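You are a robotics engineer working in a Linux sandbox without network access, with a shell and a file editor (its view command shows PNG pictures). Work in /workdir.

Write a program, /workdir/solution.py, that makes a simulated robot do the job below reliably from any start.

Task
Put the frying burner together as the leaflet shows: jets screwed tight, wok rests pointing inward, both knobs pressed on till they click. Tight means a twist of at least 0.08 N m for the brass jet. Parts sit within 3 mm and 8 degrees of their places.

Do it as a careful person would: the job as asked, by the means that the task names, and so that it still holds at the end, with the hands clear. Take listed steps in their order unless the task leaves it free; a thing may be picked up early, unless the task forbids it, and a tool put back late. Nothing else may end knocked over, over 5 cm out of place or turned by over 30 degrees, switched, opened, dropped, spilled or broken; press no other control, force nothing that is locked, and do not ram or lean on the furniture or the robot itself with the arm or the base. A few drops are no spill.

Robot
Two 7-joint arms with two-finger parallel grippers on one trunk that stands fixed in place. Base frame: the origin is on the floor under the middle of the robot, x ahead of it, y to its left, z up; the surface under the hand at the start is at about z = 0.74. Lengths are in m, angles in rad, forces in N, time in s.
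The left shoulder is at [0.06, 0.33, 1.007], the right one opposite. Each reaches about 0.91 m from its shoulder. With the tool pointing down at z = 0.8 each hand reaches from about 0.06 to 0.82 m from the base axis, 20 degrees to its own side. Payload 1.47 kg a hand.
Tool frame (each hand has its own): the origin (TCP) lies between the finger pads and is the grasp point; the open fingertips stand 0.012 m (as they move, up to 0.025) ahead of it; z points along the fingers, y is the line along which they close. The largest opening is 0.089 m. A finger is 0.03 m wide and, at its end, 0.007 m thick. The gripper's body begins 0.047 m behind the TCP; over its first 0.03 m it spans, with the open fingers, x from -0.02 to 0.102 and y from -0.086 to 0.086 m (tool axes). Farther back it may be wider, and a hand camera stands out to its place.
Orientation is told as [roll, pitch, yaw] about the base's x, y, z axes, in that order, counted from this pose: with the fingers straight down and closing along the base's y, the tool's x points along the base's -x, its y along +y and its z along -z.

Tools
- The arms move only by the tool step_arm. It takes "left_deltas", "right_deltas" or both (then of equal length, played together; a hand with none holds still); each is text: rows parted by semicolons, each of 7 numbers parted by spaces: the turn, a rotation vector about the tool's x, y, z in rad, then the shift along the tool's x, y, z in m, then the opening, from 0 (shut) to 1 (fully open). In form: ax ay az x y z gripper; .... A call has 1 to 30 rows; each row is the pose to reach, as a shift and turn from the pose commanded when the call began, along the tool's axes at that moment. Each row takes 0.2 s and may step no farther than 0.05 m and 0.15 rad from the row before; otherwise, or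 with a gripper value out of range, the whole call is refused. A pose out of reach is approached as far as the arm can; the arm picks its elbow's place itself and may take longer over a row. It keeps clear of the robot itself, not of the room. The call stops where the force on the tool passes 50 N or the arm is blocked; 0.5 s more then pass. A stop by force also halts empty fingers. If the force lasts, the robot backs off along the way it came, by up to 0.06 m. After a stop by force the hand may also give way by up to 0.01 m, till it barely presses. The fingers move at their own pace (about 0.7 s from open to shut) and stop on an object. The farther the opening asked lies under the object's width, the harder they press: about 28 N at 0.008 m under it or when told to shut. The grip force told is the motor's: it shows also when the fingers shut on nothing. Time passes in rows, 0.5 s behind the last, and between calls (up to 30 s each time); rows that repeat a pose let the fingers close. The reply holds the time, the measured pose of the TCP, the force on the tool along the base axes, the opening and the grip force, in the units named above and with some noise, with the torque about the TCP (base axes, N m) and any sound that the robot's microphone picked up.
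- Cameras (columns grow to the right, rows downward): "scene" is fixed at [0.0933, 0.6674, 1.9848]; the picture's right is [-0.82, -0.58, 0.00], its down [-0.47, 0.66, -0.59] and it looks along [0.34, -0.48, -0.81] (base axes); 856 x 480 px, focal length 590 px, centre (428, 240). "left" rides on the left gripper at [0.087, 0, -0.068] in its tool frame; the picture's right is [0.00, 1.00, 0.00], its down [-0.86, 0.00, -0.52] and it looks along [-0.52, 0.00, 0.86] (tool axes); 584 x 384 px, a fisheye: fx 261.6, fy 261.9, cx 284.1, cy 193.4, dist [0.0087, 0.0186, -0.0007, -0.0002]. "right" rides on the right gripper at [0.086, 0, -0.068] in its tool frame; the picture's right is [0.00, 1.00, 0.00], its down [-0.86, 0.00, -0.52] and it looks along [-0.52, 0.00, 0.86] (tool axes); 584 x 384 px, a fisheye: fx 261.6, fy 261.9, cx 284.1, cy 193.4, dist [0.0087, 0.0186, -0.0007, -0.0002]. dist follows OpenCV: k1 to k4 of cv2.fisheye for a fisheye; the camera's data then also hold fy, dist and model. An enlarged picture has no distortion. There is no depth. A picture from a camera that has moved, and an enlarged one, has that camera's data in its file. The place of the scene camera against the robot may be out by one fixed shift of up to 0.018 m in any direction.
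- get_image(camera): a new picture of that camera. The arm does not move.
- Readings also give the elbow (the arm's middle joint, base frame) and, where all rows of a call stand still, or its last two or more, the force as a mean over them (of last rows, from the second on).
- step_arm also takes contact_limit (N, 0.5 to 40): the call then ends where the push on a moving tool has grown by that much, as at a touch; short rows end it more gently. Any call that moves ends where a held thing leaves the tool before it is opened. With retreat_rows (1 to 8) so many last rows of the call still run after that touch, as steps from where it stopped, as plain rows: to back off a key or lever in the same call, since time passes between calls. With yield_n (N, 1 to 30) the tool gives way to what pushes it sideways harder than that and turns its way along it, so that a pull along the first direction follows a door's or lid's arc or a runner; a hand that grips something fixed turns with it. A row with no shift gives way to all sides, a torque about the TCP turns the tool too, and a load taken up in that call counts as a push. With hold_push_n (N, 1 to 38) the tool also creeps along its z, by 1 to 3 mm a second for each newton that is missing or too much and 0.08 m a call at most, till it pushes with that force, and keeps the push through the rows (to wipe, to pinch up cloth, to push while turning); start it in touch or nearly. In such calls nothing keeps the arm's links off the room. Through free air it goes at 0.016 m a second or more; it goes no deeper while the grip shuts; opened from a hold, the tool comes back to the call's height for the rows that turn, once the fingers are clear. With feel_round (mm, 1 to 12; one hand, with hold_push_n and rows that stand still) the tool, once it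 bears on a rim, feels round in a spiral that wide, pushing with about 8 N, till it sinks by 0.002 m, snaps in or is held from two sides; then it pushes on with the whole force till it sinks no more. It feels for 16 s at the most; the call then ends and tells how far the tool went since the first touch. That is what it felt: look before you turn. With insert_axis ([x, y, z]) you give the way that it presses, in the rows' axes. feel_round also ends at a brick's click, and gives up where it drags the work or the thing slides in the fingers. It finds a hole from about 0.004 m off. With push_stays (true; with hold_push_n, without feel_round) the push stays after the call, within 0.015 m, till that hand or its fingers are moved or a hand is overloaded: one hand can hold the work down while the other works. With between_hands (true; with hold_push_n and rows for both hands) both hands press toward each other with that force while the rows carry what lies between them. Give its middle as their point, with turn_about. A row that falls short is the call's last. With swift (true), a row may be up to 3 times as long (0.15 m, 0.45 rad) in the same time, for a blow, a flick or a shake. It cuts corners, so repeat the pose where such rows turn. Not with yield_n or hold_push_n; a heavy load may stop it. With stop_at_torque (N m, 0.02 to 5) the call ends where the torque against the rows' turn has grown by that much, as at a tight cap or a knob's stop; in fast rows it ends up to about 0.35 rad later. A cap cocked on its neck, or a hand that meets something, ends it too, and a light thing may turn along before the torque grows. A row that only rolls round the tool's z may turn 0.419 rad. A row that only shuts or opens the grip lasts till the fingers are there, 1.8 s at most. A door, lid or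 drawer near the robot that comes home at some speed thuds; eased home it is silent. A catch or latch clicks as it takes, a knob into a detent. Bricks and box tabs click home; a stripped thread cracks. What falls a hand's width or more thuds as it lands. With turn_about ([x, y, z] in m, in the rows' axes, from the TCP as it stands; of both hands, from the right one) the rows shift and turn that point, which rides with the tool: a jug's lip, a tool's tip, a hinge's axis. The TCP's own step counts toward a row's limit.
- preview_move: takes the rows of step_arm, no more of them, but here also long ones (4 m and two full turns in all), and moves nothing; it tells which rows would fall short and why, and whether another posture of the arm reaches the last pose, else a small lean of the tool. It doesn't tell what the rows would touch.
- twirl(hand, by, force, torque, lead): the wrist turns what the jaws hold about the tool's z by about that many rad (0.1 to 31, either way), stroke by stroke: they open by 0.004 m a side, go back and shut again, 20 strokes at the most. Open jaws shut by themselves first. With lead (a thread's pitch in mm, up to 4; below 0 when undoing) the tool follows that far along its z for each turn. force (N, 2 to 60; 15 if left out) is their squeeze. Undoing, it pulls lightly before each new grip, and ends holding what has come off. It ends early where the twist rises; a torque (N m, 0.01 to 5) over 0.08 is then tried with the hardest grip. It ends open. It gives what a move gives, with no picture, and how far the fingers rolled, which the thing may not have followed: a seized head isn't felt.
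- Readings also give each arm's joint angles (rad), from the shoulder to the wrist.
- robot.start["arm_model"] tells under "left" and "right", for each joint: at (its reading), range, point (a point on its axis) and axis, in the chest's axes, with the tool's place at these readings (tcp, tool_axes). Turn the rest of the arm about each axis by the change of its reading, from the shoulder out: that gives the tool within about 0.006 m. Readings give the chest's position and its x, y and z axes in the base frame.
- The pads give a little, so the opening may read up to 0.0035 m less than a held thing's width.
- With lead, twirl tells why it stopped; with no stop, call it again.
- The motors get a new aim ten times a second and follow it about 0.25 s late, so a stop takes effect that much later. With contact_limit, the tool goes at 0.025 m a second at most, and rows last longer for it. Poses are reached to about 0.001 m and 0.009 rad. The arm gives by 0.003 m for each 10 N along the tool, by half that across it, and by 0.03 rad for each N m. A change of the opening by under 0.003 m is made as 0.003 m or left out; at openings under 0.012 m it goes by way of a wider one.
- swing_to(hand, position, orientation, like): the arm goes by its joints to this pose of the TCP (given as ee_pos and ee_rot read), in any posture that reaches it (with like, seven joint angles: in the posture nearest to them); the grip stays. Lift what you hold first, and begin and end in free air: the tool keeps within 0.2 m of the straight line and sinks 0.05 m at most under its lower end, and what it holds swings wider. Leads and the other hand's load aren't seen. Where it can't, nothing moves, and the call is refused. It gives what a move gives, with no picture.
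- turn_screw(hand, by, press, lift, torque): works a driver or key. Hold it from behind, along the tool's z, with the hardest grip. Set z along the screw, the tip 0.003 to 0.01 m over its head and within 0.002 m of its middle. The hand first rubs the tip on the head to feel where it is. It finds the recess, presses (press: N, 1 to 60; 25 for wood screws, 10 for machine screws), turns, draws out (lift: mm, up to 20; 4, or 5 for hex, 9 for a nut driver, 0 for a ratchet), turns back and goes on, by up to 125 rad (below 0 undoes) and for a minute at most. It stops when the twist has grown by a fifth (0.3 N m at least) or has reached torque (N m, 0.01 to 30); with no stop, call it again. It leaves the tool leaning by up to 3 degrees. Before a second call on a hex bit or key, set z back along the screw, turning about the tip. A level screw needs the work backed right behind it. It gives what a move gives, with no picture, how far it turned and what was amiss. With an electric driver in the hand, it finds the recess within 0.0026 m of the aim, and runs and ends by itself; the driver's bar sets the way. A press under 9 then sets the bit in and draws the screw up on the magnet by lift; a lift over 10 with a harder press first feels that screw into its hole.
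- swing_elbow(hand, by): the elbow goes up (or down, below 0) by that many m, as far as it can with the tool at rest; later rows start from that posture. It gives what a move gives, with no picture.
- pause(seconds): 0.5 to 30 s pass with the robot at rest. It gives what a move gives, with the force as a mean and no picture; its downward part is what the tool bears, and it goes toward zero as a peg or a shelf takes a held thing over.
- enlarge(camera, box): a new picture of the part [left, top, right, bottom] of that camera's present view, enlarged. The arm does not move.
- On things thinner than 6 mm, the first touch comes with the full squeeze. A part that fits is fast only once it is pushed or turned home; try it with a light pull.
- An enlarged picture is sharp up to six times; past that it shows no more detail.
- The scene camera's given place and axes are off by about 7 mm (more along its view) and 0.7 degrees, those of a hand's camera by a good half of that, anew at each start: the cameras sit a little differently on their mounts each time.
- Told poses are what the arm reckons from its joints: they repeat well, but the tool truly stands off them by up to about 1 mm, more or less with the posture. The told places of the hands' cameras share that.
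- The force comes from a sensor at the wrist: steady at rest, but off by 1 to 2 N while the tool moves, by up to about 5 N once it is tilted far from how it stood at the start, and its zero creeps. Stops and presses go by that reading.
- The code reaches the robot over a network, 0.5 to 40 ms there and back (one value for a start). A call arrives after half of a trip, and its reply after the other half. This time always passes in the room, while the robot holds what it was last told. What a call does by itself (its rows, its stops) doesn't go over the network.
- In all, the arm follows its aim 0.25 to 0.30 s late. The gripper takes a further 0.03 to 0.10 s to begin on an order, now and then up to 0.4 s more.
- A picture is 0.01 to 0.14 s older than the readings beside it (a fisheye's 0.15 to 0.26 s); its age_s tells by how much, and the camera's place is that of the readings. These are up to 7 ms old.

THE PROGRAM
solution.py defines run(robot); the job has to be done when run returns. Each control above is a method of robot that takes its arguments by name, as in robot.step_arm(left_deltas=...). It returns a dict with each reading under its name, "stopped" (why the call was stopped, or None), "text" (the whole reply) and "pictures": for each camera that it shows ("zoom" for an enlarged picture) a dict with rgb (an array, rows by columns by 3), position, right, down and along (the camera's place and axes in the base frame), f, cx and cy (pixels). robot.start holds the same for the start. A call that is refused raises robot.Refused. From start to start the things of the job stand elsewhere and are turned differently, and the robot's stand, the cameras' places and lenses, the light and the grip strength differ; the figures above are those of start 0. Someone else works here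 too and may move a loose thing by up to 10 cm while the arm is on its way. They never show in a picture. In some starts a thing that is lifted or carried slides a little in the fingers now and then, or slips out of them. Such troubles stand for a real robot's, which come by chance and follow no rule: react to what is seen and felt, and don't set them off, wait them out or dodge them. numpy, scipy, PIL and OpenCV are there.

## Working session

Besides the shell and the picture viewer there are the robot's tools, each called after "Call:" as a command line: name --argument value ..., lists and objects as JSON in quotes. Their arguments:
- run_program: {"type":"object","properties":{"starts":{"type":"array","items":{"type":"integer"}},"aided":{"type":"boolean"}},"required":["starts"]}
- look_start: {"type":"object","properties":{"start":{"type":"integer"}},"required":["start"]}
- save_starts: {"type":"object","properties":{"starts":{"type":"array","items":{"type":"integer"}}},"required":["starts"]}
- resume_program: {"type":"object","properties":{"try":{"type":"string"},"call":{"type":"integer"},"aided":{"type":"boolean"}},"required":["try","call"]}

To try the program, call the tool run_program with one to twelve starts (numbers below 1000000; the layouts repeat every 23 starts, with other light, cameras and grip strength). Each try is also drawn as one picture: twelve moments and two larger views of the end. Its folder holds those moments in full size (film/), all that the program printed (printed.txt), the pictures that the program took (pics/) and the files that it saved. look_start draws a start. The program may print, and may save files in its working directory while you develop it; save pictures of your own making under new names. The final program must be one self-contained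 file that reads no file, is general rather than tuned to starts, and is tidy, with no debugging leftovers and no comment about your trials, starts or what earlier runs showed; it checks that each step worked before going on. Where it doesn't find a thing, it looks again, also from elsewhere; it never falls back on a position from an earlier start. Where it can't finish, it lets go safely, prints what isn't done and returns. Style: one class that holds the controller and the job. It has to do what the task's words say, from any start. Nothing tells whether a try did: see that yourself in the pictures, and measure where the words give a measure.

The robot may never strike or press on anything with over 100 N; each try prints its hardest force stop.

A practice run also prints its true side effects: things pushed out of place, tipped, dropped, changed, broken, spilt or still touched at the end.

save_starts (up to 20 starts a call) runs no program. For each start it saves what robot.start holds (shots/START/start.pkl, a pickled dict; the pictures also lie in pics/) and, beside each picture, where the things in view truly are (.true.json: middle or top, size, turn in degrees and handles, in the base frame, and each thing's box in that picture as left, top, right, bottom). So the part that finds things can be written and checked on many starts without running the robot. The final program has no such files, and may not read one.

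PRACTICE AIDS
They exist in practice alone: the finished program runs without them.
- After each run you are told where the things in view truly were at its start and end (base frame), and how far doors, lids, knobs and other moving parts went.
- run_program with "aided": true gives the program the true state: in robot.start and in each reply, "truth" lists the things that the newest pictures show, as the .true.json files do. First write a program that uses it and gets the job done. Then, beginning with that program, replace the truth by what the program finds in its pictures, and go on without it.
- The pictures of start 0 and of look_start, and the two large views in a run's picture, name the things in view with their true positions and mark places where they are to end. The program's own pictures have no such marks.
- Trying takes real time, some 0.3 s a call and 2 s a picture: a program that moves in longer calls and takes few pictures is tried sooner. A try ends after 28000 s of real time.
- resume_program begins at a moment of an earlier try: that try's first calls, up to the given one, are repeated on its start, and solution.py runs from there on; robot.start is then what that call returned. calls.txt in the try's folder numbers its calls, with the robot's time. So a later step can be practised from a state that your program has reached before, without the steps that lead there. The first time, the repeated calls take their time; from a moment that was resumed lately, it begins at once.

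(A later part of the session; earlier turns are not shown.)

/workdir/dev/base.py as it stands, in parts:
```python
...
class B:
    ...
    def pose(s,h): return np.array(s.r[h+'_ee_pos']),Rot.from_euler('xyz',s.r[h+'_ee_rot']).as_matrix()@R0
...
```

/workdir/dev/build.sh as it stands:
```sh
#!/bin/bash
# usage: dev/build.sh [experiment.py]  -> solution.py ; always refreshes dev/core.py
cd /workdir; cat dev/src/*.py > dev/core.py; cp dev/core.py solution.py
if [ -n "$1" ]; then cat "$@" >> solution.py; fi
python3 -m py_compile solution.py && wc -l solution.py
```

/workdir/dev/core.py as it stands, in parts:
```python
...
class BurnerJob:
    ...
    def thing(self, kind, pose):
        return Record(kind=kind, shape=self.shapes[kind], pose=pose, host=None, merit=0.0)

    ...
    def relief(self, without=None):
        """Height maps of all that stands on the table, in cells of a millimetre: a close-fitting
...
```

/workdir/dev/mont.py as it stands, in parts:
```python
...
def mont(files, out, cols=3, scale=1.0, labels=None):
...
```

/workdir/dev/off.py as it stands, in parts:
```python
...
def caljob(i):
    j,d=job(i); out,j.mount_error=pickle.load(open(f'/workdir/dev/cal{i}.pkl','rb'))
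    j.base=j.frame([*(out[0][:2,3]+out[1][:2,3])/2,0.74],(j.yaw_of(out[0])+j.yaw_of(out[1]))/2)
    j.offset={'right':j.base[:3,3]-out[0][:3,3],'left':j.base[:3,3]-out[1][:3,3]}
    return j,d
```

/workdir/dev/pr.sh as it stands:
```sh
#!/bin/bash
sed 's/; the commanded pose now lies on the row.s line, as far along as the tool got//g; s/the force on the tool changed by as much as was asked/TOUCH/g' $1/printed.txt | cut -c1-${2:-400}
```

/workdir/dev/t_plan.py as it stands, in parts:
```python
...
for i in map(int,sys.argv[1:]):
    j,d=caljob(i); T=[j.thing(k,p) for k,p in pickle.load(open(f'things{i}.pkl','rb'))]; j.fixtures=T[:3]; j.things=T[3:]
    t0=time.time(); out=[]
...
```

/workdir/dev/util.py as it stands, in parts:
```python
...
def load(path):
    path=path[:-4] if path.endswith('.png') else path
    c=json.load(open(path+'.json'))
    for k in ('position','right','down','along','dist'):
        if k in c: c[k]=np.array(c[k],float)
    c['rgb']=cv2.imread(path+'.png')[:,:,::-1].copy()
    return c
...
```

View /workdir/start0/pics/000_scene.png

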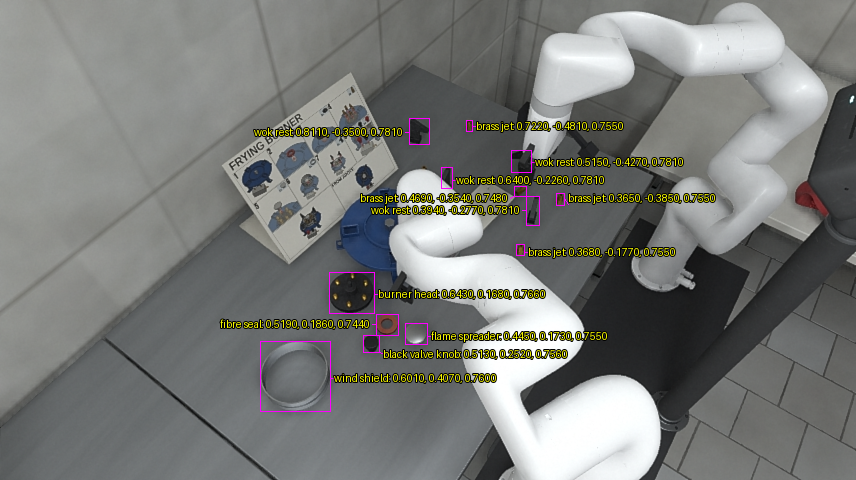

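```bash
cd /workdir && cat dev/base.py dev/util.py dev/mont.py; for r in 003 004 005 006 007 008; do echo == $r; dev/pr.sh runs/${r}_start0 260 | head -60; done; ls runs/008_start0 runs/008_start0/pics | head -40
```

```text
import numpy as np, cv2, pickle
from scipy.spatial.transform import Rotation as Rot
R0=np.diag([-1.,1,-1])
def RR(yaw=0,pitch=0,roll=0): return Rot.from_euler('z',yaw).as_matrix()@Rot.from_euler('y',pitch).as_matrix()@Rot.from_euler('x',roll).as_matrix()@R0
def proj(c,P):
    d=np.array(P)-c['position']; v=np.array([d@c['right'],d@c['down'],d@c['along']])
    r=np.hypot(v[0],v[1]); th=np.arctan2(r,v[2]); k=c['dist']
    td=th*(1+k[0]*th**2+k[1]*th**4+k[2]*th**6+k[3]*th**8)
    return c['cx']+c['f']*td*v[0]/r, c['cy']+c['fy']*td*v[1]/r
class B:
    def __init__(s,robot):
        s.robot=robot; s.r=dict(robot.start); s.g={h:s.r[h+'_width']/0.0887 for h in ('left','right')}; s.log=[]
        s.g={h:min(1,v) for h,v in s.g.items()}
        s.cam={}
        for h in ('left','right'):
            c=robot.start['pictures'].get(h)
            if c: s.setcam(h,c)
    def setcam(s,h,c):
        p,R=s.pose(h); s.cam[h]=({k:v for k,v in c.items() if k!='rgb'},R.T@(c['position']-p),R.T@np.array([c['right'],c['down'],c['along']]).T)
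    def camnow(s,h):
        c,t,A=s.cam[h]; p,R=s.pose(h); c=dict(c); c['position']=p+R@t; c['right'],c['down'],c['along']=(R@A).T; return c
    def pose(s,h): return np.array(s.r[h+'_ee_pos']),Rot.from_euler('xyz',s.r[h+'_ee_rot']).as_matrix()@R0
    def call(s,name,**k):
        r=getattr(s.robot,name)(**k); s.r.update(r); return r
    def go(s,h,p,R=None,g=None,step=0.04,hold=0,**k):
        p0,Ra=s.pose(h); R=Ra if R is None else R
        if g is not None: s.g[h]=g
        rv=Rot.from_matrix(Ra.T@R).as_rotvec(); d=Ra.T@(np.array(p)-p0)
        n=int(max(1,np.ceil(np.linalg.norm(d)/step),np.ceil(np.linalg.norm(rv)/0.14)))
        rows=[np.r_[rv*i/n,d*i/n,s.g[h]] for i in list(range(1,n+1))+[n]*hold]
        return s.call('step_arm',**{h+'_deltas':';'.join(' '.join(f'{v:.5f}' for v in r) for r in rows)},**k)
    def show(s,h,tag=''):
        r=s.r; print(tag,r['t'],r[h+'_ee_pos'],r[h+'_ee_rot'],'F',r[h+'_contact_force'],'T',r[h+'_wrist_torque'],'w',r[h+'_width'],r[h+'_finger_force'],r['stopped'],
          [l for l in r['text'].split('\n') if not l.startswith(('left','right','t:','chest'))])
    def zoom(s,h,P,half):
        if h not in s.cam: s.setcam(h,s.call('get_image',camera=h)['pictures'][h])
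        u,v=proj(s.camnow(h),P); u=int(np.clip(u,half,584-half)); v=int(np.clip(v,half,384-half))
        z=s.robot.enlarge(camera=h,box=[u-half,v-half,u+half,v+half])['pictures']['zoom']
        s.log.append((h,s.pose(h),s.r[h+'_width'],{k:v for k,v in z.items() if k!='rgb'})); pickle.dump(s.log,open('log.pkl','wb')); return z
import json, pickle, glob, sys, cv2, numpy as np
from scipy.spatial.transform import Rotation as Rot
from mont import mont
def load(path):
    path=path[:-4] if path.endswith('.png') else path
    c=json.load(open(path+'.json'))
    for k in ('position','right','down','along','dist'):
        if k in c: c[k]=np.array(c[k],float)
    c['rgb']=cv2.imread(path+'.png')[:,:,::-1].copy()
    return c
def proj(c,P):
    d=np.asarray(P,float)-c['position']; x,y,z=d@c['right'],d@c['down'],d@c['along']
    if c.get('model')=='fisheye':
        r=np.hypot(x,y)+1e-12; th=np.arctan2(r,z); k=c['dist']
        td=th*(1+k[0]*th**2+k[1]*th**4+k[2]*th**6+k[3]*th**8)
        return np.stack([c['cx']+c['f']*td*x/r, c['cy']+c['fy']*td*y/r],-1)
    return np.stack([c['cx']+c['f']*x/z, c['cy']+c['f']*y/z],-1)
def ray(c,uv):
    uv=np.asarray(uv,float)
    x=(uv[...,0]-c['cx'])/c['f']; y=(uv[...,1]-c['cy'])/c.get('fy',c['f'])
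    if c.get('model')=='fisheye':
        td=np.hypot(x,y)+1e-12; th=td.copy(); k=c['dist']
        for _ in range(10): th=td/(1+k[0]*th**2+k[1]*th**4+k[2]*th**6+k[3]*th**8)
        v=np.stack([np.sin(th)*x/td,np.sin(th)*y/td,np.cos(th)],-1)
    else:
        v=np.stack([x,y,np.ones_like(x)],-1); v/=np.linalg.norm(v,axis=-1,keepdims=True)
    return v@np.array([c['right'],c['down'],c['along']])
def hit(c,uv,z):
    d=ray(c,uv); return c['position']+d*((z-c['position'][2])/d[...,2])[...,None]
def ortho(c,z,x0,x1,y0,y1,res):
    X,Y=np.meshgrid(np.arange(x1,x0,-res),np.arange(y1,y0,-res),indexing='ij')
    uv=proj(c,np.stack([X,Y,np.full_like(X,z)],-1)).astype(np.float32)
    return cv2.remap(c['rgb'],uv[...,0],uv[...,1],cv2.INTER_CUBIC)
def truth(i):
    T={}
    for c in ('scene','left','right'):
        for t in json.load(open(f'/workdir/shots/{i}/pics/000_{c}.true.json'))['things']:
            T[(t['name'],tuple(t['centre']))]=t
    return list(T.values())
import sys, cv2, numpy as np
def mont(files, out, cols=3, scale=1.0, labels=None):
    ims=[cv2.imread(f) if isinstance(f,str) else f for f in files]
    ims=[cv2.resize(i,None,fx=scale,fy=scale,interpolation=cv2.INTER_AREA if scale<1 else cv2.INTER_CUBIC) for i in ims]
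    h=max(i.shape[0] for i in ims); w=max(i.shape[1] for i in ims)
    rows=(len(ims)+cols-1)//cols
    M=np.zeros((rows*h,cols*w,3),np.uint8)
    for k,i in enumerate(ims):
        M[(k//cols)*h:(k//cols)*h+i.shape[0],(k%cols)*w:(k%cols)*w+i.shape[1]]=i
        if labels: cv2.putText(M,str(labels[k]),((k%cols)*w+5,(k//cols)*h+18),cv2.FONT_HERSHEY_SIMPLEX,0.55,(0,255,255),1,cv2.LINE_AA)
    cv2.imwrite(out,M)
if __name__=='__main__':
    mont(sys.argv[4:],sys.argv[1],int(sys.argv[2]),float(sys.argv[3]),[f.split('/')[-1][:-4] for f in sys.argv[4:]])
== 003
== 004
over 4.0 [0.3293, -0.0809, 0.7994] [-0.002, 0.002, -0.002] F [-0.1, 0.0, -0.4] T [-0.01, -0.01, 0.0] w 0.0887 0.1 None []
g1 5.3 [0.3306, -0.08, 0.7726] [0.0, 0.0, -0.002] F [-0.1, -0.1, -0.3] T [0.01, -0.01, 0.0] w 0.0887 0.2 None []
touch 8.9 [0.3299, -0.0795, 0.7524] [0.0, 0.0, -0.002] F [0.0, -0.2, 0.1] T [0.02, 0.0, 0.0] w 0.0887 0.0 stopped in row 15 (right hand): TOUCH ["stopped in row 15 (right hand): TOUCH"]
pause 10.0 [0.33, -0.0794, 0.7525] [0.0, 0.0, -0.002] F [-0.2, -0.1, 0.0] T [0.02, -0.03, 0.0] w 0.0887 0.1 None []
g0.8 12.1 [0.3303, -0.0795, 0.7725] [0.0, 0.0, -0.002] F [0.2, 0.1, 0.0] T [-0.02, 0.03, 0.0] w 0.0709 0.1 None []
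touch 14.9 [0.3306, -0.0793, 0.7585] [0.0, 0.0, -0.002] F [0.1, 0.1, 0.2] T [-0.02, 0.0, 0.0] w 0.0709 0.0 stopped in row 12 (right hand): TOUCH ["stopped in row 12 (right hand): TOUCH"]
pause 16.0 [0.3305, -0.0793, 0.7585] [0.0, -0.002, -0.002] F [-0.1, 0.0, 0.1] T [-0.01, -0.01, 0.0] w 0.0709 0.1 None []
g0.6 18.1 [0.33, -0.0806, 0.773] [0.001, -0.002, -0.002] F [-0.1, 0.1, -0.2] T [-0.02, -0.01, 0.0] w 0.0528 0.1 None []
touch 20.4 [0.3305, -0.0792, 0.7625] [0.0, 0.002, 0.003] F [0.0, -0.3, 0.4] T [0.01, 0.01, 0.0] w 0.0528 0.1 stopped in row 9 (right hand): TOUCH ["stopped in row 9 (right hand): TOUCH"]
pause 21.4 [0.3298, -0.0798, 0.7625] [-0.002, 0.002, 0.003] F [0.0, 0.1, 0.1] T [-0.02, 0.0, 0.0] w 0.0528 0.0 None []
g0.4 23.6 [0.3294, -0.0801, 0.7721] [0.0, 0.002, 0.003] F [-0.1, 0.0, 0.0] T [0.0, -0.01, 0.0] w 0.0359 0.1 None []
touch 25.5 [0.3298, -0.0798, 0.7648] [0.0, 0.002, 0.002] F [-0.1, 0.0, 0.6] T [-0.03, 0.0, 0.0] w 0.0359 0.1 stopped in row 7 (right hand): TOUCH ["stopped in row 7 (right hand): TOUCH"]
pause 26.5 [0.3298, -0.0797, 0.7648] [0.0, 0.002, 0.003] F [-0.2, -0.1, 0.7] T [-0.01, -0.02, 0.0] w 0.0359 0.1 None []
g0.2 28.6 [0.3306, -0.0804, 0.7717] [0.0, 0.002, -0.005] F [-0.1, 0.2, -0.1] T [-0.03, -0.01, 0.0] w 0.0181 0.0 None []
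touch 30.5 [0.3308, -0.0797, 0.7653] [0.0, 0.002, 0.002] F [-0.1, 0.3, 0.0] T [-0.04, -0.01, 0.0] w 0.0181 0.0 stopped in row 7 (right hand): TOUCH ["stopped in row 7 (right hand): TOUCH"]
pause 31.6 [0.3308, -0.0798, 0.7653] [0.0, 0.002, 0.004] F [-0.1, 0.2, 0.2] T [-0.03, -0.02, 0.0] w 0.0181 0.1 None []
g0.0 33.7 [0.33, -0.0799, 0.7712] [-0.007, -0.003, -0.005] F [0.1, 0.1, 0.0] T [-0.02, 0.01, 0.0] w 0.0 23.1 None []
touch 35.6 [0.3304, -0.0798, 0.7644] [-0.007, -0.003, -0.005] F [0.1, 0.0, 0.4] T [0.0, 0.02, 0.01] w 0.0 22.4 stopped in row 7 (right hand): TOUCH ["stopped in row 7 (right hand): TOUCH"]
pause 36.6 [0.3304, -0.0799, 0.7644] [0.0, 0.002, -0.007] F [-0.1, 0.0, 0.1] T [-0.01, -0.01, 0.01] w 0.0 22.8 None []
view 40.9 [0.6002, -0.0205, 0.928] [-0.005, 0.003, -0.004] F [0.1, 0.1, 0.4] T [-0.01, -0.01, 0.0] w 0.0887 0.0 None []
view 43.4 [0.6195, -0.0794, 0.9298] [0.007, -0.002, 0.602] F [-0.1, 0.2, 0.0] T [-0.03, -0.02, 0.0] w 0.0887 0.1 None []
view 47.0 [0.6206, -0.0207, 0.9301] [-0.001, 0.001, -0.801] F [-0.3, 0.1, -0.1] T [-0.02, -0.06, 0.0] w 0.0887 0.0 None []
view 49.0 [0.6199, -0.0606, 0.9302] [0.005, -0.005, -1.604] F [0.0, 0.3, 0.0] T [-0.05, -0.02, 0.0] w 0.0887 0.1 None []
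view 50.9 [0.6203, -0.0596, 0.9497] [-0.001, 0.002, -2.398] F [-0.1, 0.1, -0.3] T [-0.01, -0.02, 0.01] w 0.0887 0.1 None []
view 52.8 [0.6199, -0.0605, 0.9503] [0.0, -0.003, 3.142] F [0.2, 0.3, -0.1] T [-0.05, 0.02, 0.0] w 0.0887 0.1 None []
view 55.6 [0.6198, -0.0804, 0.9308] [0.0, -0.002, 1.681] F [0.1, 0.3, -0.1] T [-0.04, 0.01, 0.0] w 0.0887 0.1 None []
right hand would fall short: row 1 (row 1: the arm is stretched; short by 0.057 m and 0.0 rad; no clear posture reaches the last pose from here; it does with the tool turned by [0.367, -0.367, 0.0] rad about the base axes)
dict_keys(['stopped', 'text', 'right hand would fall short', 'truth', 'pictures'])
== 005
go 4.8 [-0.1 -0.6  0.6] [0. 0. 0.] [0.845, 0.595, -0.452, 1.381, 0.265, 1.225, -2.77]
 pause 5.8 [ 0.  -0.5  0.9] [2. 0. 0.] [0.845, 0.595, -0.452, 1.381, 0.265, 1.225, -2.77]
 pause 6.8 [ 0.  -0.6  0.9] [0. 0. 0.] [0.845, 0.595, -0.452, 1.381, 0.265, 1.225, -2.77]
 pause 7.8 [ 0.  -0.6  0.9] [0. 0. 0.] [0.845, 0.595, -0.452, 1.381, 0.265, 1.225, -2.77]
 down 9.4 [ 0.  -0.4 -0.8] [0. 0. 0.] [0.845, 0.597, -0.452, 1.382, 0.265, 1.22, -2.772]
 down 10.2 [ 0.  -0.4 -0.1] [2. 0. 0.] [0.845, 0.597, -0.452, 1.382, 0.265, 1.22, -2.772]
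 down 10.9 [ 0.  -0.3 -0.7] [2. 0. 0.] [0.845, 0.599, -0.45, 1.384, 0.265, 1.218, -2.772]
 pause 12.5 [-0.1 -0.3 -0.8] [2. 0. 0.] [0.845, 0.599, -0.45, 1.384, 0.265, 1.218, -2.772]
go 14.2 [ 0.6 -1.   0.6] [-3. -2.  2.] [-0.124, 0.646, 0.763, 1.422, -0.457, 1.253, -3.063]
 pause 15.2 [-0.2 -0.3  0.5] [-2. -0.  2.] [-0.122, 0.646, 0.763, 1.424, -0.454, 1.253, -3.063]
 pause 16.3 [-0.3 -0.3  0.5] [-2. -0.  2.] [-0.124, 0.646, 0.763, 1.424, -0.454, 1.253, -3.063]
 pause 17.3 [-0.3 -0.3  0.5] [-2. -0.  2.] [-0.124, 0.646, 0.763, 1.424, -0.454, 1.253, -3.063]
 down 18.1 [-0.2 -0.3  1. ] [-2. -0.  2.] [-0.124, 0.646, 0.763, 1.424, -0.454, 1.253, -3.063]
 down 18.8 [-0.2 -0.3  0.4] [-2. -0.  2.] [-0.124, 0.646, 0.761, 1.426, -0.456, 1.251, -3.063]
 down 19.6 [-0.2 -0.3  1. ] [-2. -0.  2.] [-0.124, 0.646, 0.763, 1.426, -0.456, 1.251, -3.063]
 pause 21.1 [-0.2 -0.3  1. ] [-2. -0.  2.] [-0.124, 0.646, 0.763, 1.426, -0.456, 1.251, -3.063]
go 23.9 [ 0.1  0.1 -0.9] [-1.  4. -1.] [0.18, 0.686, 0.497, 1.255, -0.319, 1.281, -1.667]
 pause 25.0 [ 0.2  0.2 -0.6] [0. 3. 3.] [0.18, 0.686, 0.499, 1.253, -0.319, 1.283, -1.67]
 pause 26.0 [ 0.3  0.2 -0.5] [0. 3. 3.] [0.18, 0.686, 0.499, 1.253, -0.319, 1.283, -1.67]
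 pause 27.0 [ 0.3  0.2 -0.5] [0. 3. 3.] [0.18, 0.686, 0.499, 1.253, -0.319, 1.283, -1.67]
 down 27.8 [ 0.2  0.2 -0. ] [0. 3. 3.] [0.18, 0.686, 0.499, 1.253, -0.319, 1.283, -1.67]
 down 28.6 [ 0.2  0.1 -0.5] [0. 3. 3.] [0.18, 0.688, 0.499, 1.255, -0.321, 1.279, -1.67]
 down 29.3 [0.2 0.2 0.1] [0. 3. 3.] [0.18, 0.688, 0.499, 1.255, -0.321, 1.279, -1.67]
 pause 30.9 [0.2 0.2 0.1] [0. 3. 3.] [0.18, 0.688, 0.499, 1.255, -0.321, 1.279, -1.67]
go 32.8 [-0.4  0.3 -0.5] [ 2.  3. -5.] [0.187, 0.581, 0.363, 1.386, -0.206, 1.215, -0.969]
 pause 33.9 [-0.1  0.   0. ] [ 2.  2. -4.] [0.187, 0.579, 0.363, 1.384, -0.206, 1.215, -0.972]
 pause 34.9 [-0.1  0.   0. ] [ 2.  2. -4.] [0.187, 0.579, 0.363, 1.384, -0.206, 1.215, -0.972]
 pause 35.9 [-0.2  0.   0. ] [ 2.  2. -4.] [0.187, 0.579, 0.363, 1.384, -0.206, 1.215, -0.972]
 down 36.7 [-0.1  0.1 -0.8] [ 2.  2. -4.] [0.187, 0.581, 0.363, 1.388, -0.206, 1.213, -0.97]
 down 37.4 [-0.1  0.2 -0.2] [ 2.  2. -4.] [0.185, 0.581, 0.363, 1.388, -0.206, 1.213, -0.97]
 down 38.2 [ 0.  -0.1 -0.8] [ 2.  2. -4.] [0.185, 0.581, 0.363, 1.389, -0.208, 1.211, -0.97]
 pause 39.7 [ 0.   0.  -0.7] [ 2.  2. -4.] [0.185, 0.581, 0.363, 1.389, -0.208, 1.211, -0.97]
go 42.5 [-0.4 -0.1 -0.4] [-1.  0. -3.] [0.374, 0.545, 0.106, 1.349, -0.059, 1.251, 0.485]
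 pause 43.6 [-0.4 -0.2 -0.1] [ 0.  0. -2.] [0.372, 0.543, 0.106, 1.351, -0.059, 1.251, 0.483]
 pause 45.1 [-0.4 -0.2 -0.1] [ 0.  0. -2.] [0.372, 0.543, 0.106, 1.351, -0.059, 1.251, 0.483]
go 47.9 [0.2 0.5 0.4] [-4. -2.  1.] [0.524, 0.524, -0.136, 1.438, 0.07, 1.185, 1.838]
 pause 49.0 [0.3 0.3 0.3] [-3. -1.  5.] [0.524, 0.525, -0.136, 1.438, 0.068, 1.185, 1.834]
 pause 50.5 [0.3 0.3 0.4] [-3. -1.  5.] [0.524, 0.524, -0.136, 1.438, 0.068, 1.185, 1.834]
go 54.3 [ 0.   0.2 -1. ] [-3. -7. -2.] [0.356, 0.155, 0.171, 1.969, -0.038, 1.016, -0.195]
 pause 55.3 [-0.2  0.6 -0.3] [-1. -6. -5.] [0.356, 0.155, 0.171, 1.967, -0.037, 1.018, -0.192]
 pause 56.9 [-0.2  0.6 -0.3] [-1. -6. -5.] [0.356, 0.155, 0.171, 1.967, -0.037, 1.018, -0.192]
go 61.0 [-0.6  0.1  0.6] [-2.  3.  2.] [0.208, 0.33, 0.461, 1.977, -0.188, 0.88, -2.375]
 pause 62.1 [-0.5  0.   0.6] [-2.  3.  0.] [0.208, 0.33, 0.459, 1.977, -0.187, 0.878, -2.374]
 pause 63.6 [-0.5  0.   0.6] [-2.  3.  0.] [0.208, 0.33, 0.459, 1.977, -0.187, 0.878, -2.374]
go 65.4 [ 1.  -0.2  0.2] [ 4. -0.  1.] [0.508, 0.147, 0.232, 2.363, -1.44, 0.478, -1.127]
 pause 66.4 [ 0.8 -0.1 -0.2] [ 2.  4. -1.] [0.506, 0.148, 0.234, 2.363, -1.435, 0.48, -1.134]
 pause 68.0 [ 0.8 -0.1 -0.2] [ 2.  4. -1.] [0.506, 0.148, 0.234, 2.363, -1.435, 0.48, -1.134]
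go 69.3 [-0.1 -0.2 -0.7] [-0.  2.  5.] [0.281, 0.346, 0.333, 2.016, -0.653, 0.546, -2.049]
 pause 70.3 [-0.6  0.  -0.5] [ 2. -2.  6.] [0.281, 0.344, 0.332, 2.018, -0.656, 0.545, -2.046]
 pause 71.9 [-0.5  0.  -0.5] [ 2. -2.  6.] [0.281, 0.344, 0.332, 2.018, -0.656, 0.545, -2.046]
== 006
 13.9 [0.4497, -0.1199, 0.9996] [-0.005, -0.002, -1.569] F [0.0, 0.0, 0.1] T [0.0, -0.01, 0.0] w 0.0268 0.0 None []
 18.0 [0.45, -0.1203, 1.0003] [0.001, 0.0, -0.004] F [-0.1, 0.2, 0.1] T [-0.03, -0.01, 0.0] w 0.0268 0.1 None []
 22.0 [0.4498, -0.1197, 1.0004] [0.005, -0.002, -1.567] F [0.0, 0.2, 0.0] T [-0.04, 0.0, 0.0] w 0.0883 0.1 None []
at 36.6 [0.5188, 0.1867, 0.7655] [0.0, -0.002, 0.0] F [0.3, -0.2, 0.4] T [0.03, 0.05, -0.01] w 0.0619 0.1 None []
grip 37.9 [0.5193, 0.1858, 0.7654] [0.0, -0.002, 0.0] F [0.3, 0.1, 0.6] T [-0.01, 0.07, -0.01] w 0.0507 27.0 None []
lifted 40.3 [0.5203, 0.1858, 0.8996] [0.0, 0.003, 0.007] F [0.2, -0.1, -0.1] T [0.01, 0.03, -0.01] w 0.0507 26.9 None []
above 43.9 [0.665, -0.0208, 0.842] [-0.003, 0.005, -0.004] F [-0.1, -0.3, 0.0] T [0.04, -0.01, -0.01] w 0.0507 26.7 None []
down (want 0.8154) 47.7 [0.6661, -0.0201, 0.8154] [0.002, -0.002, 0.005] F [0.0, -0.2, 0.8] T [0.03, 0.02, 0.0] w 0.0507 26.8 stopped in row 15 (left hand): TOUCH ["stopped in row 15 (left hand): TOUCH"]
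open 49.3 [0.6661, -0.0201, 0.8155] [0.002, -0.002, 0.005] F [0.2, -0.4, 0.1] T [0.06, 0.03, -0.01] w 0.0583 0.0 None []
at 56.2 [0.6439, 0.1682, 0.7842] [0.004, 0.005, 0.061] F [0.1, -0.3, 0.1] T [0.05, 0.02, -0.01] w 0.0405 0.2 None []
grip 57.5 [0.6431, 0.1679, 0.7838] [-0.006, -0.002, 0.063] F [1.7, 0.8, 0.1] T [-0.24, -0.03, 0.08] w 0.0315 28.0 None []
lifted 60.5 [0.6438, 0.1672, 0.9007] [0.002, -0.002, 0.068] F [0.1, 0.0, -6.7] T [-0.01, 0.01, -0.01] w 0.0315 27.8 None []
above 64.6 [0.6655, -0.0195, 0.8592] [0.002, 0.002, 0.522] F [0.2, -0.3, -6.8] T [0.04, 0.03, -0.01] w 0.0315 27.6 None []
down (want 0.8419) 67.3 [0.6658, -0.0201, 0.8416] [0.0, 0.002, 0.522] F [-0.3, 0.5, -2.3] T [-0.04, 0.05, -0.01] w 0.0315 28.1 None []
open 70.5 [0.6661, -0.0203, 0.8409] [0.002, 0.002, 0.522] F [0.1, -0.2, 0.3] T [0.02, 0.02, -0.01] w 0.0401 0.1 None []
at 82.1 [0.3686, -0.1784, 0.7834] [0.005, 0.0, -1.002] F [0.0, 0.1, 0.0] T [-0.02, -0.01, 0.0] w 0.0283 0.0 None []
grip 83.5 [0.3686, -0.177, 0.7832] [0.0, 0.0, -0.998] F [0.1, 0.2, 0.2] T [-0.02, 0.02, 0.0] w 0.0068 0.0 None []
lifted 85.7 [0.3688, -0.1783, 0.9] [0.0, 0.0, -0.999] F [0.0, 0.0, -0.1] T [-0.01, 0.01, 0.0] w 0.0068 0.1 None []
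above 89.0 [0.6649, -0.0598, 0.8704] [0.0, 0.0, -0.999] F [0.1, 0.1, 0.0] T [-0.01, 0.0, 0.0] w 0.0068 0.0 None []
down (seated 0.8553) 93.2 [0.665, -0.0602, 0.8536] [0.0, 0.0, -0.999] F [-0.1, 0.0, 0.1] T [0.0, -0.02, 0.0] w 0.0068 0.1 None []
pushed 95.9 [0.6658, -0.0597, 0.8483] [0.003, -0.001, -0.998] F [-1.9, -0.8, 5.4] T [-0.06, 0.03, 0.0] w 0.0072 0.3 None []
twirl 97.7 [0.6651, -0.06, 0.8485] [0.003, -0.001, -0.998] F [-0.6, 0.1, 1.1] T [-0.03, -0.03, 0.0] w 0.0 20.6 the grip shut on nothing ['fingers rolled: 0.0', 'strokes: 0', 'stopped: the grip shut on nothing']
[('right_finger_force', 20.6), ('right_joint angles', [0.618, 0.81, -0.309, 1.237, 0.246, 1.127, -1.848]), ('right_elbow', [0.27, -0.1999, 1.173]), ('fingers rolled', 0.0), ('strokes', 0), ('pictures', {})]
[{'name': 'fibre seal', 'centre': [0.666, -0.02, 0.794], 'size': [0.051, 0.051, 0.008], 'yaw': -90.0, 'tilt': 0, 'foot_top_z': [0.79, 0.798]}, {'name': 'burner head', 'centre': [0.665, -0.02, 0.824], 'size': [0.108, 0.108, 0.052], 'yaw': -28.0, 'tilt': 0, 'foo
== 007
   true brass jet [0.368, -0.177, 0.755] -176.0 0
grip 83.5 [0.3684, -0.1773, 0.783] [0.005, 0.0, -1.003] F [-0.1, 0.1, 0.0] T [-0.01, -0.02, 0.0] w 0.0068 0.1 None []
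lifted 86.0 [0.3692, -0.1771, 0.9303] [-0.005, 0.0, -0.997] F [-0.1, 0.1, 0.1] T [-0.02, -0.02, 0.0] w 0.0068 0.1 None []
   true brass jet [0.415, -0.224, 0.755] 178.0 0
above 89.9 [0.6666, -0.0601, 0.8719] [0.002, 0.0, -1.005] F [0.0, 0.1, 0.1] T [-0.02, -0.01, 0.0] w 0.0068 0.1 None []
down (seated 0.8553) 94.2 [0.6666, -0.0602, 0.8528] [0.0, 0.0, -0.997] F [0.0, 0.0, 0.0] T [-0.01, -0.01, -0.01] w 0.0068 0.0 None []
   true brass jet [0.744, -0.209, 0.755] -112.0 0
pushed 96.9 [0.6671, -0.0604, 0.8489] [0.005, 0.0, -0.996] F [-1.1, -0.1, 5.2] T [-0.06, 0.03, 0.01] w 0.0072 0.4 None []
twirl 99.0 [0.6667, -0.0608, 0.8486] [0.003, 0.0, -0.996] F [-0.4, -0.1, 0.9] T [-0.02, 0.0, 0.0] w 0.0 21.6 the jaws are shut, and hold nothing ['fingers rolled: 0.0', 'strokes: 0', 'stopped: the jaws are shut, and hold nothing']
   true brass jet [0.744, -0.209, 0.755] -112.0 0
twirl 102.2 [0.667, -0.0609, 0.8486] [0.005, 0.0, -0.996] F [0.2, 0.1, 0.3] T [-0.01, 0.02, 0.0] w 0.0 23.0 the jaws are shut, and hold nothing ['fingers rolled: 0.0', 'strokes: 0', 'stopped: the jaws are shut, and hold nothing']
   true brass jet [0.744, -0.209, 0.755] -112.0 0
twirl 105.3 [0.667, -0.0609, 0.8486] [0.005, 0.0, -0.996] F [0.1, 0.2, 0.4] T [-0.03, 0.01, 0.0] w 0.0 22.3 the jaws are shut, and hold nothing ['fingers rolled: 0.0', 'strokes: 0', 'stopped: the jaws are shut, and hold nothing']
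   true brass jet [0.744, -0.209, 0.755] -112.0 0
twirl 108.5 [0.667, -0.0609, 0.8486] [0.005, 0.0, -0.996] F [0.0, 0.0, 0.4] T [-0.01, 0.0, 0.0] w 0.0 21.6 the jaws are shut, and hold nothing ['fingers rolled: 0.0', 'strokes: 0', 'stopped: the jaws are shut, and hold nothing']
   true brass jet [0.744, -0.209, 0.755] -112.0 0
   true red valve knob [0.425, 0.005, 0.756] -73.0 0
grip 116.7 [0.4262, 0.0036, 0.783] [0.002, -0.004, -0.101] F [-0.3, 0.1, 0.1] T [-0.02, -0.05, 0.0] w 0.0336 22.9 None []
lifted 119.3 [0.4267, 0.0041, 0.9298] [-0.005, 0.005, -0.099] F [0.0, 0.2, -0.1] T [-0.02, -0.01, 0.0] w 0.0336 23.4 None []
   true red valve knob [0.425, 0.004, 0.903] -73.0 1
down (want 0.8187) 125.4 [0.5181, 0.0069, 0.8205] [0.001, 0.0, -0.1] F [0.1, 0.1, 0.9] T [0.0, -0.02, 0.0] w 0.0336 23.3 stopped in row 13 (right hand): TOUCH ["stopped in row 13 (right hand): TOUCH"]
pushed 10 127.6 [0.5185, 0.007, 0.8204] [0.004, -0.002, -0.101] F [-1.9, -1.8, 9.6] T [-0.05, 0.12, 0.0] w 0.0336 23.9 None []
pushed 20 129.8 [0.5186, 0.0069, 0.8202] [0.002, 0.0, -0.099] F [-7.5, -5.6, 20.0] T [-0.16, 0.22, 0.01] w 0.0336 23.1 None []
pushed 30 131.9 [0.52, 0.0062, 0.8145] [0.005, -0.005, -0.103] F [-8.2, -7.4, 26.6] T [-0.22, 0.24, -0.03] w 0.0336 22.9 None ['heard: snap']
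   true red valve knob [0.517, 0.007, 0.792] -72.0 0
   true wok rest [0.394, -0.277, 0.781] -72.0 0
grip 141.7 [0.3977, -0.2888, 0.8106] [0.003, 0.002, -1.246] F [-0.5, -0.6, 0.2] T [-0.06, 0.02, -0.01] w 0.012 26.6 None []
lifted 143.9 [0.3979, -0.2884, 0.9296] [-0.002, 0.0, -1.244] F [0.0, 0.0, -2.3] T [0.0, -0.01, 0.0] w 0.012 26.6 None []
   true wok rest [0.394, -0.277, 0.9] -71.0 0
down (want 0.8602) 150.2 [0.5943, -0.091, 0.8611] [0.0, -0.002, -2.355] F [-0.2, 0.0, -2.0] T [-0.02, 0.0, -0.01] w 0.012 26.4 stopped in row 10 (right hand): TOUCH ["stopped in row 10 (right hand): TOUCH"]
   true wok rest [0.603, -0.082, 0.831] -135.0 0
   true flame spreader [0.445, 0.173, 0.755] -84.0 0
grip 163.9 [0.4455, 0.1732, 0.7799] [-0.003, -0.004, 0.005] F [0.0, 0.3, 1.0] T [0.06, 0.03, 0.0] w 0.0496 23.3 None []
lifted 166.3 [0.4459, 0.1746, 0.9298] [-0.005, 0.002, -0.003] F [0.1, -0.4, -1.0] T [0.06, 0.02, 0.0] w 0.0496 23.0 None []
   true flame spreader [0.446, 0.175, 0.905] -83.0 1
down (want 0.8739) 172.7 [0.6657, -0.0205, 0.8739] [0.004, 0.002, 0.0] F [-0.8, 0.8, 2.5] T [0.09, 0.07, 0.0] w 0.0496 22.7 None []
   true flame spreader [0.665, -0.02, 0.849] -83.0 0
   true wind shield [0.601, 0.407, 0.76] -17.0 0
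grip 183.7 [0.5309, 0.4074, 0.7859] [-0.002, 0.001, 1.574] F [-0.3, -0.3, 0.5] T [0.06, 0.04, 0.01] w 0.0044 26.2 None []
lifted 186.3 [0.5305, 0.4076, 0.9301] [0.007, 0.002, 1.571] F [0.2, -0.5, -2.0] T [0.09, 0.17, 0.0] w 0.0044 26.3 None []
   true wind shield [0.601, 0.407, 0.904] -17.0 1
[('step_arm', 2.17, 2.2), ('step_arm', 0.99, 0.9), ('get_image', 1.41, 0.0), ('step_arm', 1.62, 1.5), ('step_arm', 1.33, 1.3), ('step_arm', 2.06, 1.5), ('pause', 1.02, 1.0), ('get_image', 1.29, 0.0), ('get_image', 1.16, 0.0), ('step_arm', 2.21, 2.7), ('step_ar
== 008
grip 82.6 [0.3692, -0.1772, 0.7832] [-0.002, 0.0, -1.002] F [-0.1, 0.1, -0.1] T [-0.01, -0.01, -0.01] w 0.0 22.8 None []
   true brass jet [0.415, -0.224, 0.755] 178.0 0
grip 88.3 [0.4155, -0.2247, 0.7835] [0.003, 0.0, -1.002] F [0.0, -0.2, 0.2] T [0.02, 0.01, 0.0] w 0.016 27.5 None []
   true brass jet [0.416, -0.223, 0.872] 178.0 0
above 94.7 [0.6665, -0.0606, 0.8708] [0.003, 0.002, -0.998] F [0.0, 0.2, -0.2] T [-0.03, 0.0, -0.01] w 0.016 27.4 None []
   true burner head [0.665, -0.021, 0.824] -30.0 0
down (seated 0.8553) 98.0 [0.6667, -0.0604, 0.868] [0.003, 0.002, -0.998] F [0.4, 0.2, 0.5] T [-0.02, 0.02, -0.01] w 0.016 27.7 stopped in row 8 (right hand): TOUCH ["stopped in row 8 (right hand): TOUCH"]
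   true brass jet [0.666, -0.059, 0.839] 178.0 0
pushed 100.7 [0.6667, -0.0605, 0.8678] [0.007, 0.0, -0.998] F [0.3, 0.3, 4.6] T [-0.02, 0.04, 0.0] w 0.016 27.9 None []
twirl 119.3 [0.666, -0.0613, 0.8633] [0.0, -0.002, 2.124] F [0.0, 0.1, 0.2] T [-0.02, -0.01, 0.0] w 0.0236 0.1 None ['fingers rolled: 6.301', 'strokes: 3']
   true brass jet [0.666, -0.06, 0.831] 180.0 0
twirl 168.6 [0.6664, -0.0597, 0.8625] [0.009, 0.003, 2.086] F [-0.1, 0.0, 0.1] T [0.0, -0.03, 0.0] w 0.0249 0.0 None ['fingers rolled: 12.601', 'strokes: 6']
   true brass jet [0.667, -0.06, 0.829] -180.0 0
twirl 215.6 [0.6671, -0.0589, 0.8678] [0.019, 0.004, 2.97] F [-0.1, 0.0, 0.3] T [0.0, -0.01, -0.01] w 0.0239 0.0 the twist at the wrist rose to the torque asked for ['fingers rolled: 5.009', 'strokes: 6', 'stopped: the twist at the wrist rose to the torque ask
   true brass jet [0.665, -0.059, 0.828] -100.0 0
   true burner head [0.665, -0.019, 0.824] -30.0 0
grip 225.2 [0.366, -0.3861, 0.7879] [0.0, 0.0, -0.997] F [-0.1, -0.1, 0.0] T [0.01, -0.02, 0.0] w 0.0156 27.7 None []
   true brass jet [0.366, -0.384, 0.869] 5.0 1
above 232.2 [0.6311, -0.0426, 0.875] [-0.005, -0.007, -1.005] F [-0.3, 0.1, -0.2] T [-0.02, -0.04, -0.01] w 0.0156 28.0 None []
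   true burner head [0.665, -0.019, 0.824] -30.0 0
down (seated 0.8598) 235.7 [0.6317, -0.0427, 0.8712] [-0.004, 0.002, -0.997] F [0.2, 0.1, 0.4] T [-0.01, -0.02, 0.0] w 0.0156 27.7 stopped in row 9 (right hand): TOUCH ["stopped in row 9 (right hand): TOUCH"]
   true brass jet [0.631, -0.041, 0.839] 6.0 1
pushed 238.3 [0.6321, -0.0425, 0.8711] [-0.004, 0.002, -0.997] F [-1.7, -0.9, 4.5] T [-0.03, 0.08, 0.01] w 0.0156 27.8 None []
twirl 259.5 [0.6336, -0.0417, 0.867] [-0.002, -0.005, -2.567] F [-0.4, 0.1, 0.0] T [-0.02, -0.06, -0.01] w 0.0 22.7 the grip shut on nothing ['fingers rolled: 4.712', 'strokes: 2', 'stopped: the grip shut on nothing']
   true brass jet [0.63, -0.012, 0.82] -91.0 91
twirl 262.7 [0.6336, -0.0417, 0.867] [-0.002, -0.005, -2.567] F [-0.4, 0.1, 0.0] T [-0.02, -0.05, 0.0] w 0.0 22.6 the jaws are shut, and hold nothing ['fingers rolled: 0.0', 'strokes: 0', 'stopped: the jaws are shut, and hold nothing']
   true brass jet [0.63, -0.012, 0.82] -91.0 91
twirl 265.9 [0.6336, -0.0417, 0.867] [-0.002, -0.005, -2.567] F [-0.3, 0.2, -0.1] T [-0.03, -0.05, -0.01] w 0.0 22.4 the jaws are shut, and hold nothing ['fingers rolled: 0.0', 'strokes: 0', 'stopped: the jaws are shut, and hold nothing']
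   true brass jet [0.63, -0.012, 0.82] -91.0 91
twirl 269.1 [0.6336, -0.0417, 0.867] [-0.002, -0.005, -2.567] F [-0.4, 0.1, -0.3] T [-0.02, -0.07, 0.0] w 0.0 22.6 the jaws are shut, and hold nothing ['fingers rolled: 0.0', 'strokes: 0', 'stopped: the jaws are shut, and hold nothing']
   true brass jet [0.63, -0.012, 0.82] -91.0 91
   true burner head [0.665, -0.02, 0.824] -31.0 0
runs/008_start0:
calls.txt
film
film.png
log.pkl
pics
printed.txt
solution.py

runs/008_start0/pics:
062_right.json
062_right.png
068_right.json
068_right.png
070_right.json
070_right.png
071_zoom.json
071_zoom.png
077_zoom.json
077_zoom.png
078_right.json
078_right.png
081_zoom.json
081_zoom.png
082_right.json
082_right.png
087_zoom.json
087_zoom.png
088_right.json
088_right.png
092_zoom.json
092_zoom.png
093_right.json
093_right.png
097_zoom.json
097_zoom.png
098_right.json
098_right.png
100_right.json
100_right.png
```

```bash
cd /workdir/dev && cat > t_rel.py <<'EOF'
from off import *
ims=[]
for i in range(12):
    j,d=caljob(i); T=[j.thing(k,p) for k,p in pickle.load(open(f'things{i}.pkl','rb'))]; j.fixtures=T[:3]; j.things=T[3:]
    r=j.relief(); h=np.clip((r.fine-.74)/.09,0,1)**.5
    im=cv2.applyColorMap(np.uint8(h*255),cv2.COLORMAP_TURBO)[250:1100,350:1450][::-1,::-1].copy()
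    cv2.putText(im,str(i),(10,60),0,2,(255,255,255),3)
    for t in j.things:
        if t.pose[2,2]<.9:
            c=(t.pose[:2,3]-r.origin)*1000; e=c+t.pose[:2,2]*50
            f=lambda c:(int(1449-c[1]),int(1099-c[0]))
            cv2.arrowedLine(im,f(c),f(e),(255,255,255),2)
    ims.append(im)
mont([ims[k] for k in (0,1,2,5,10,11)],'/tmp/rel.png',3,0.6)
EOF
./build.sh && OMP_NUM_THREADS=1 python3 t_rel.py
```

```text
905 solution.py
```

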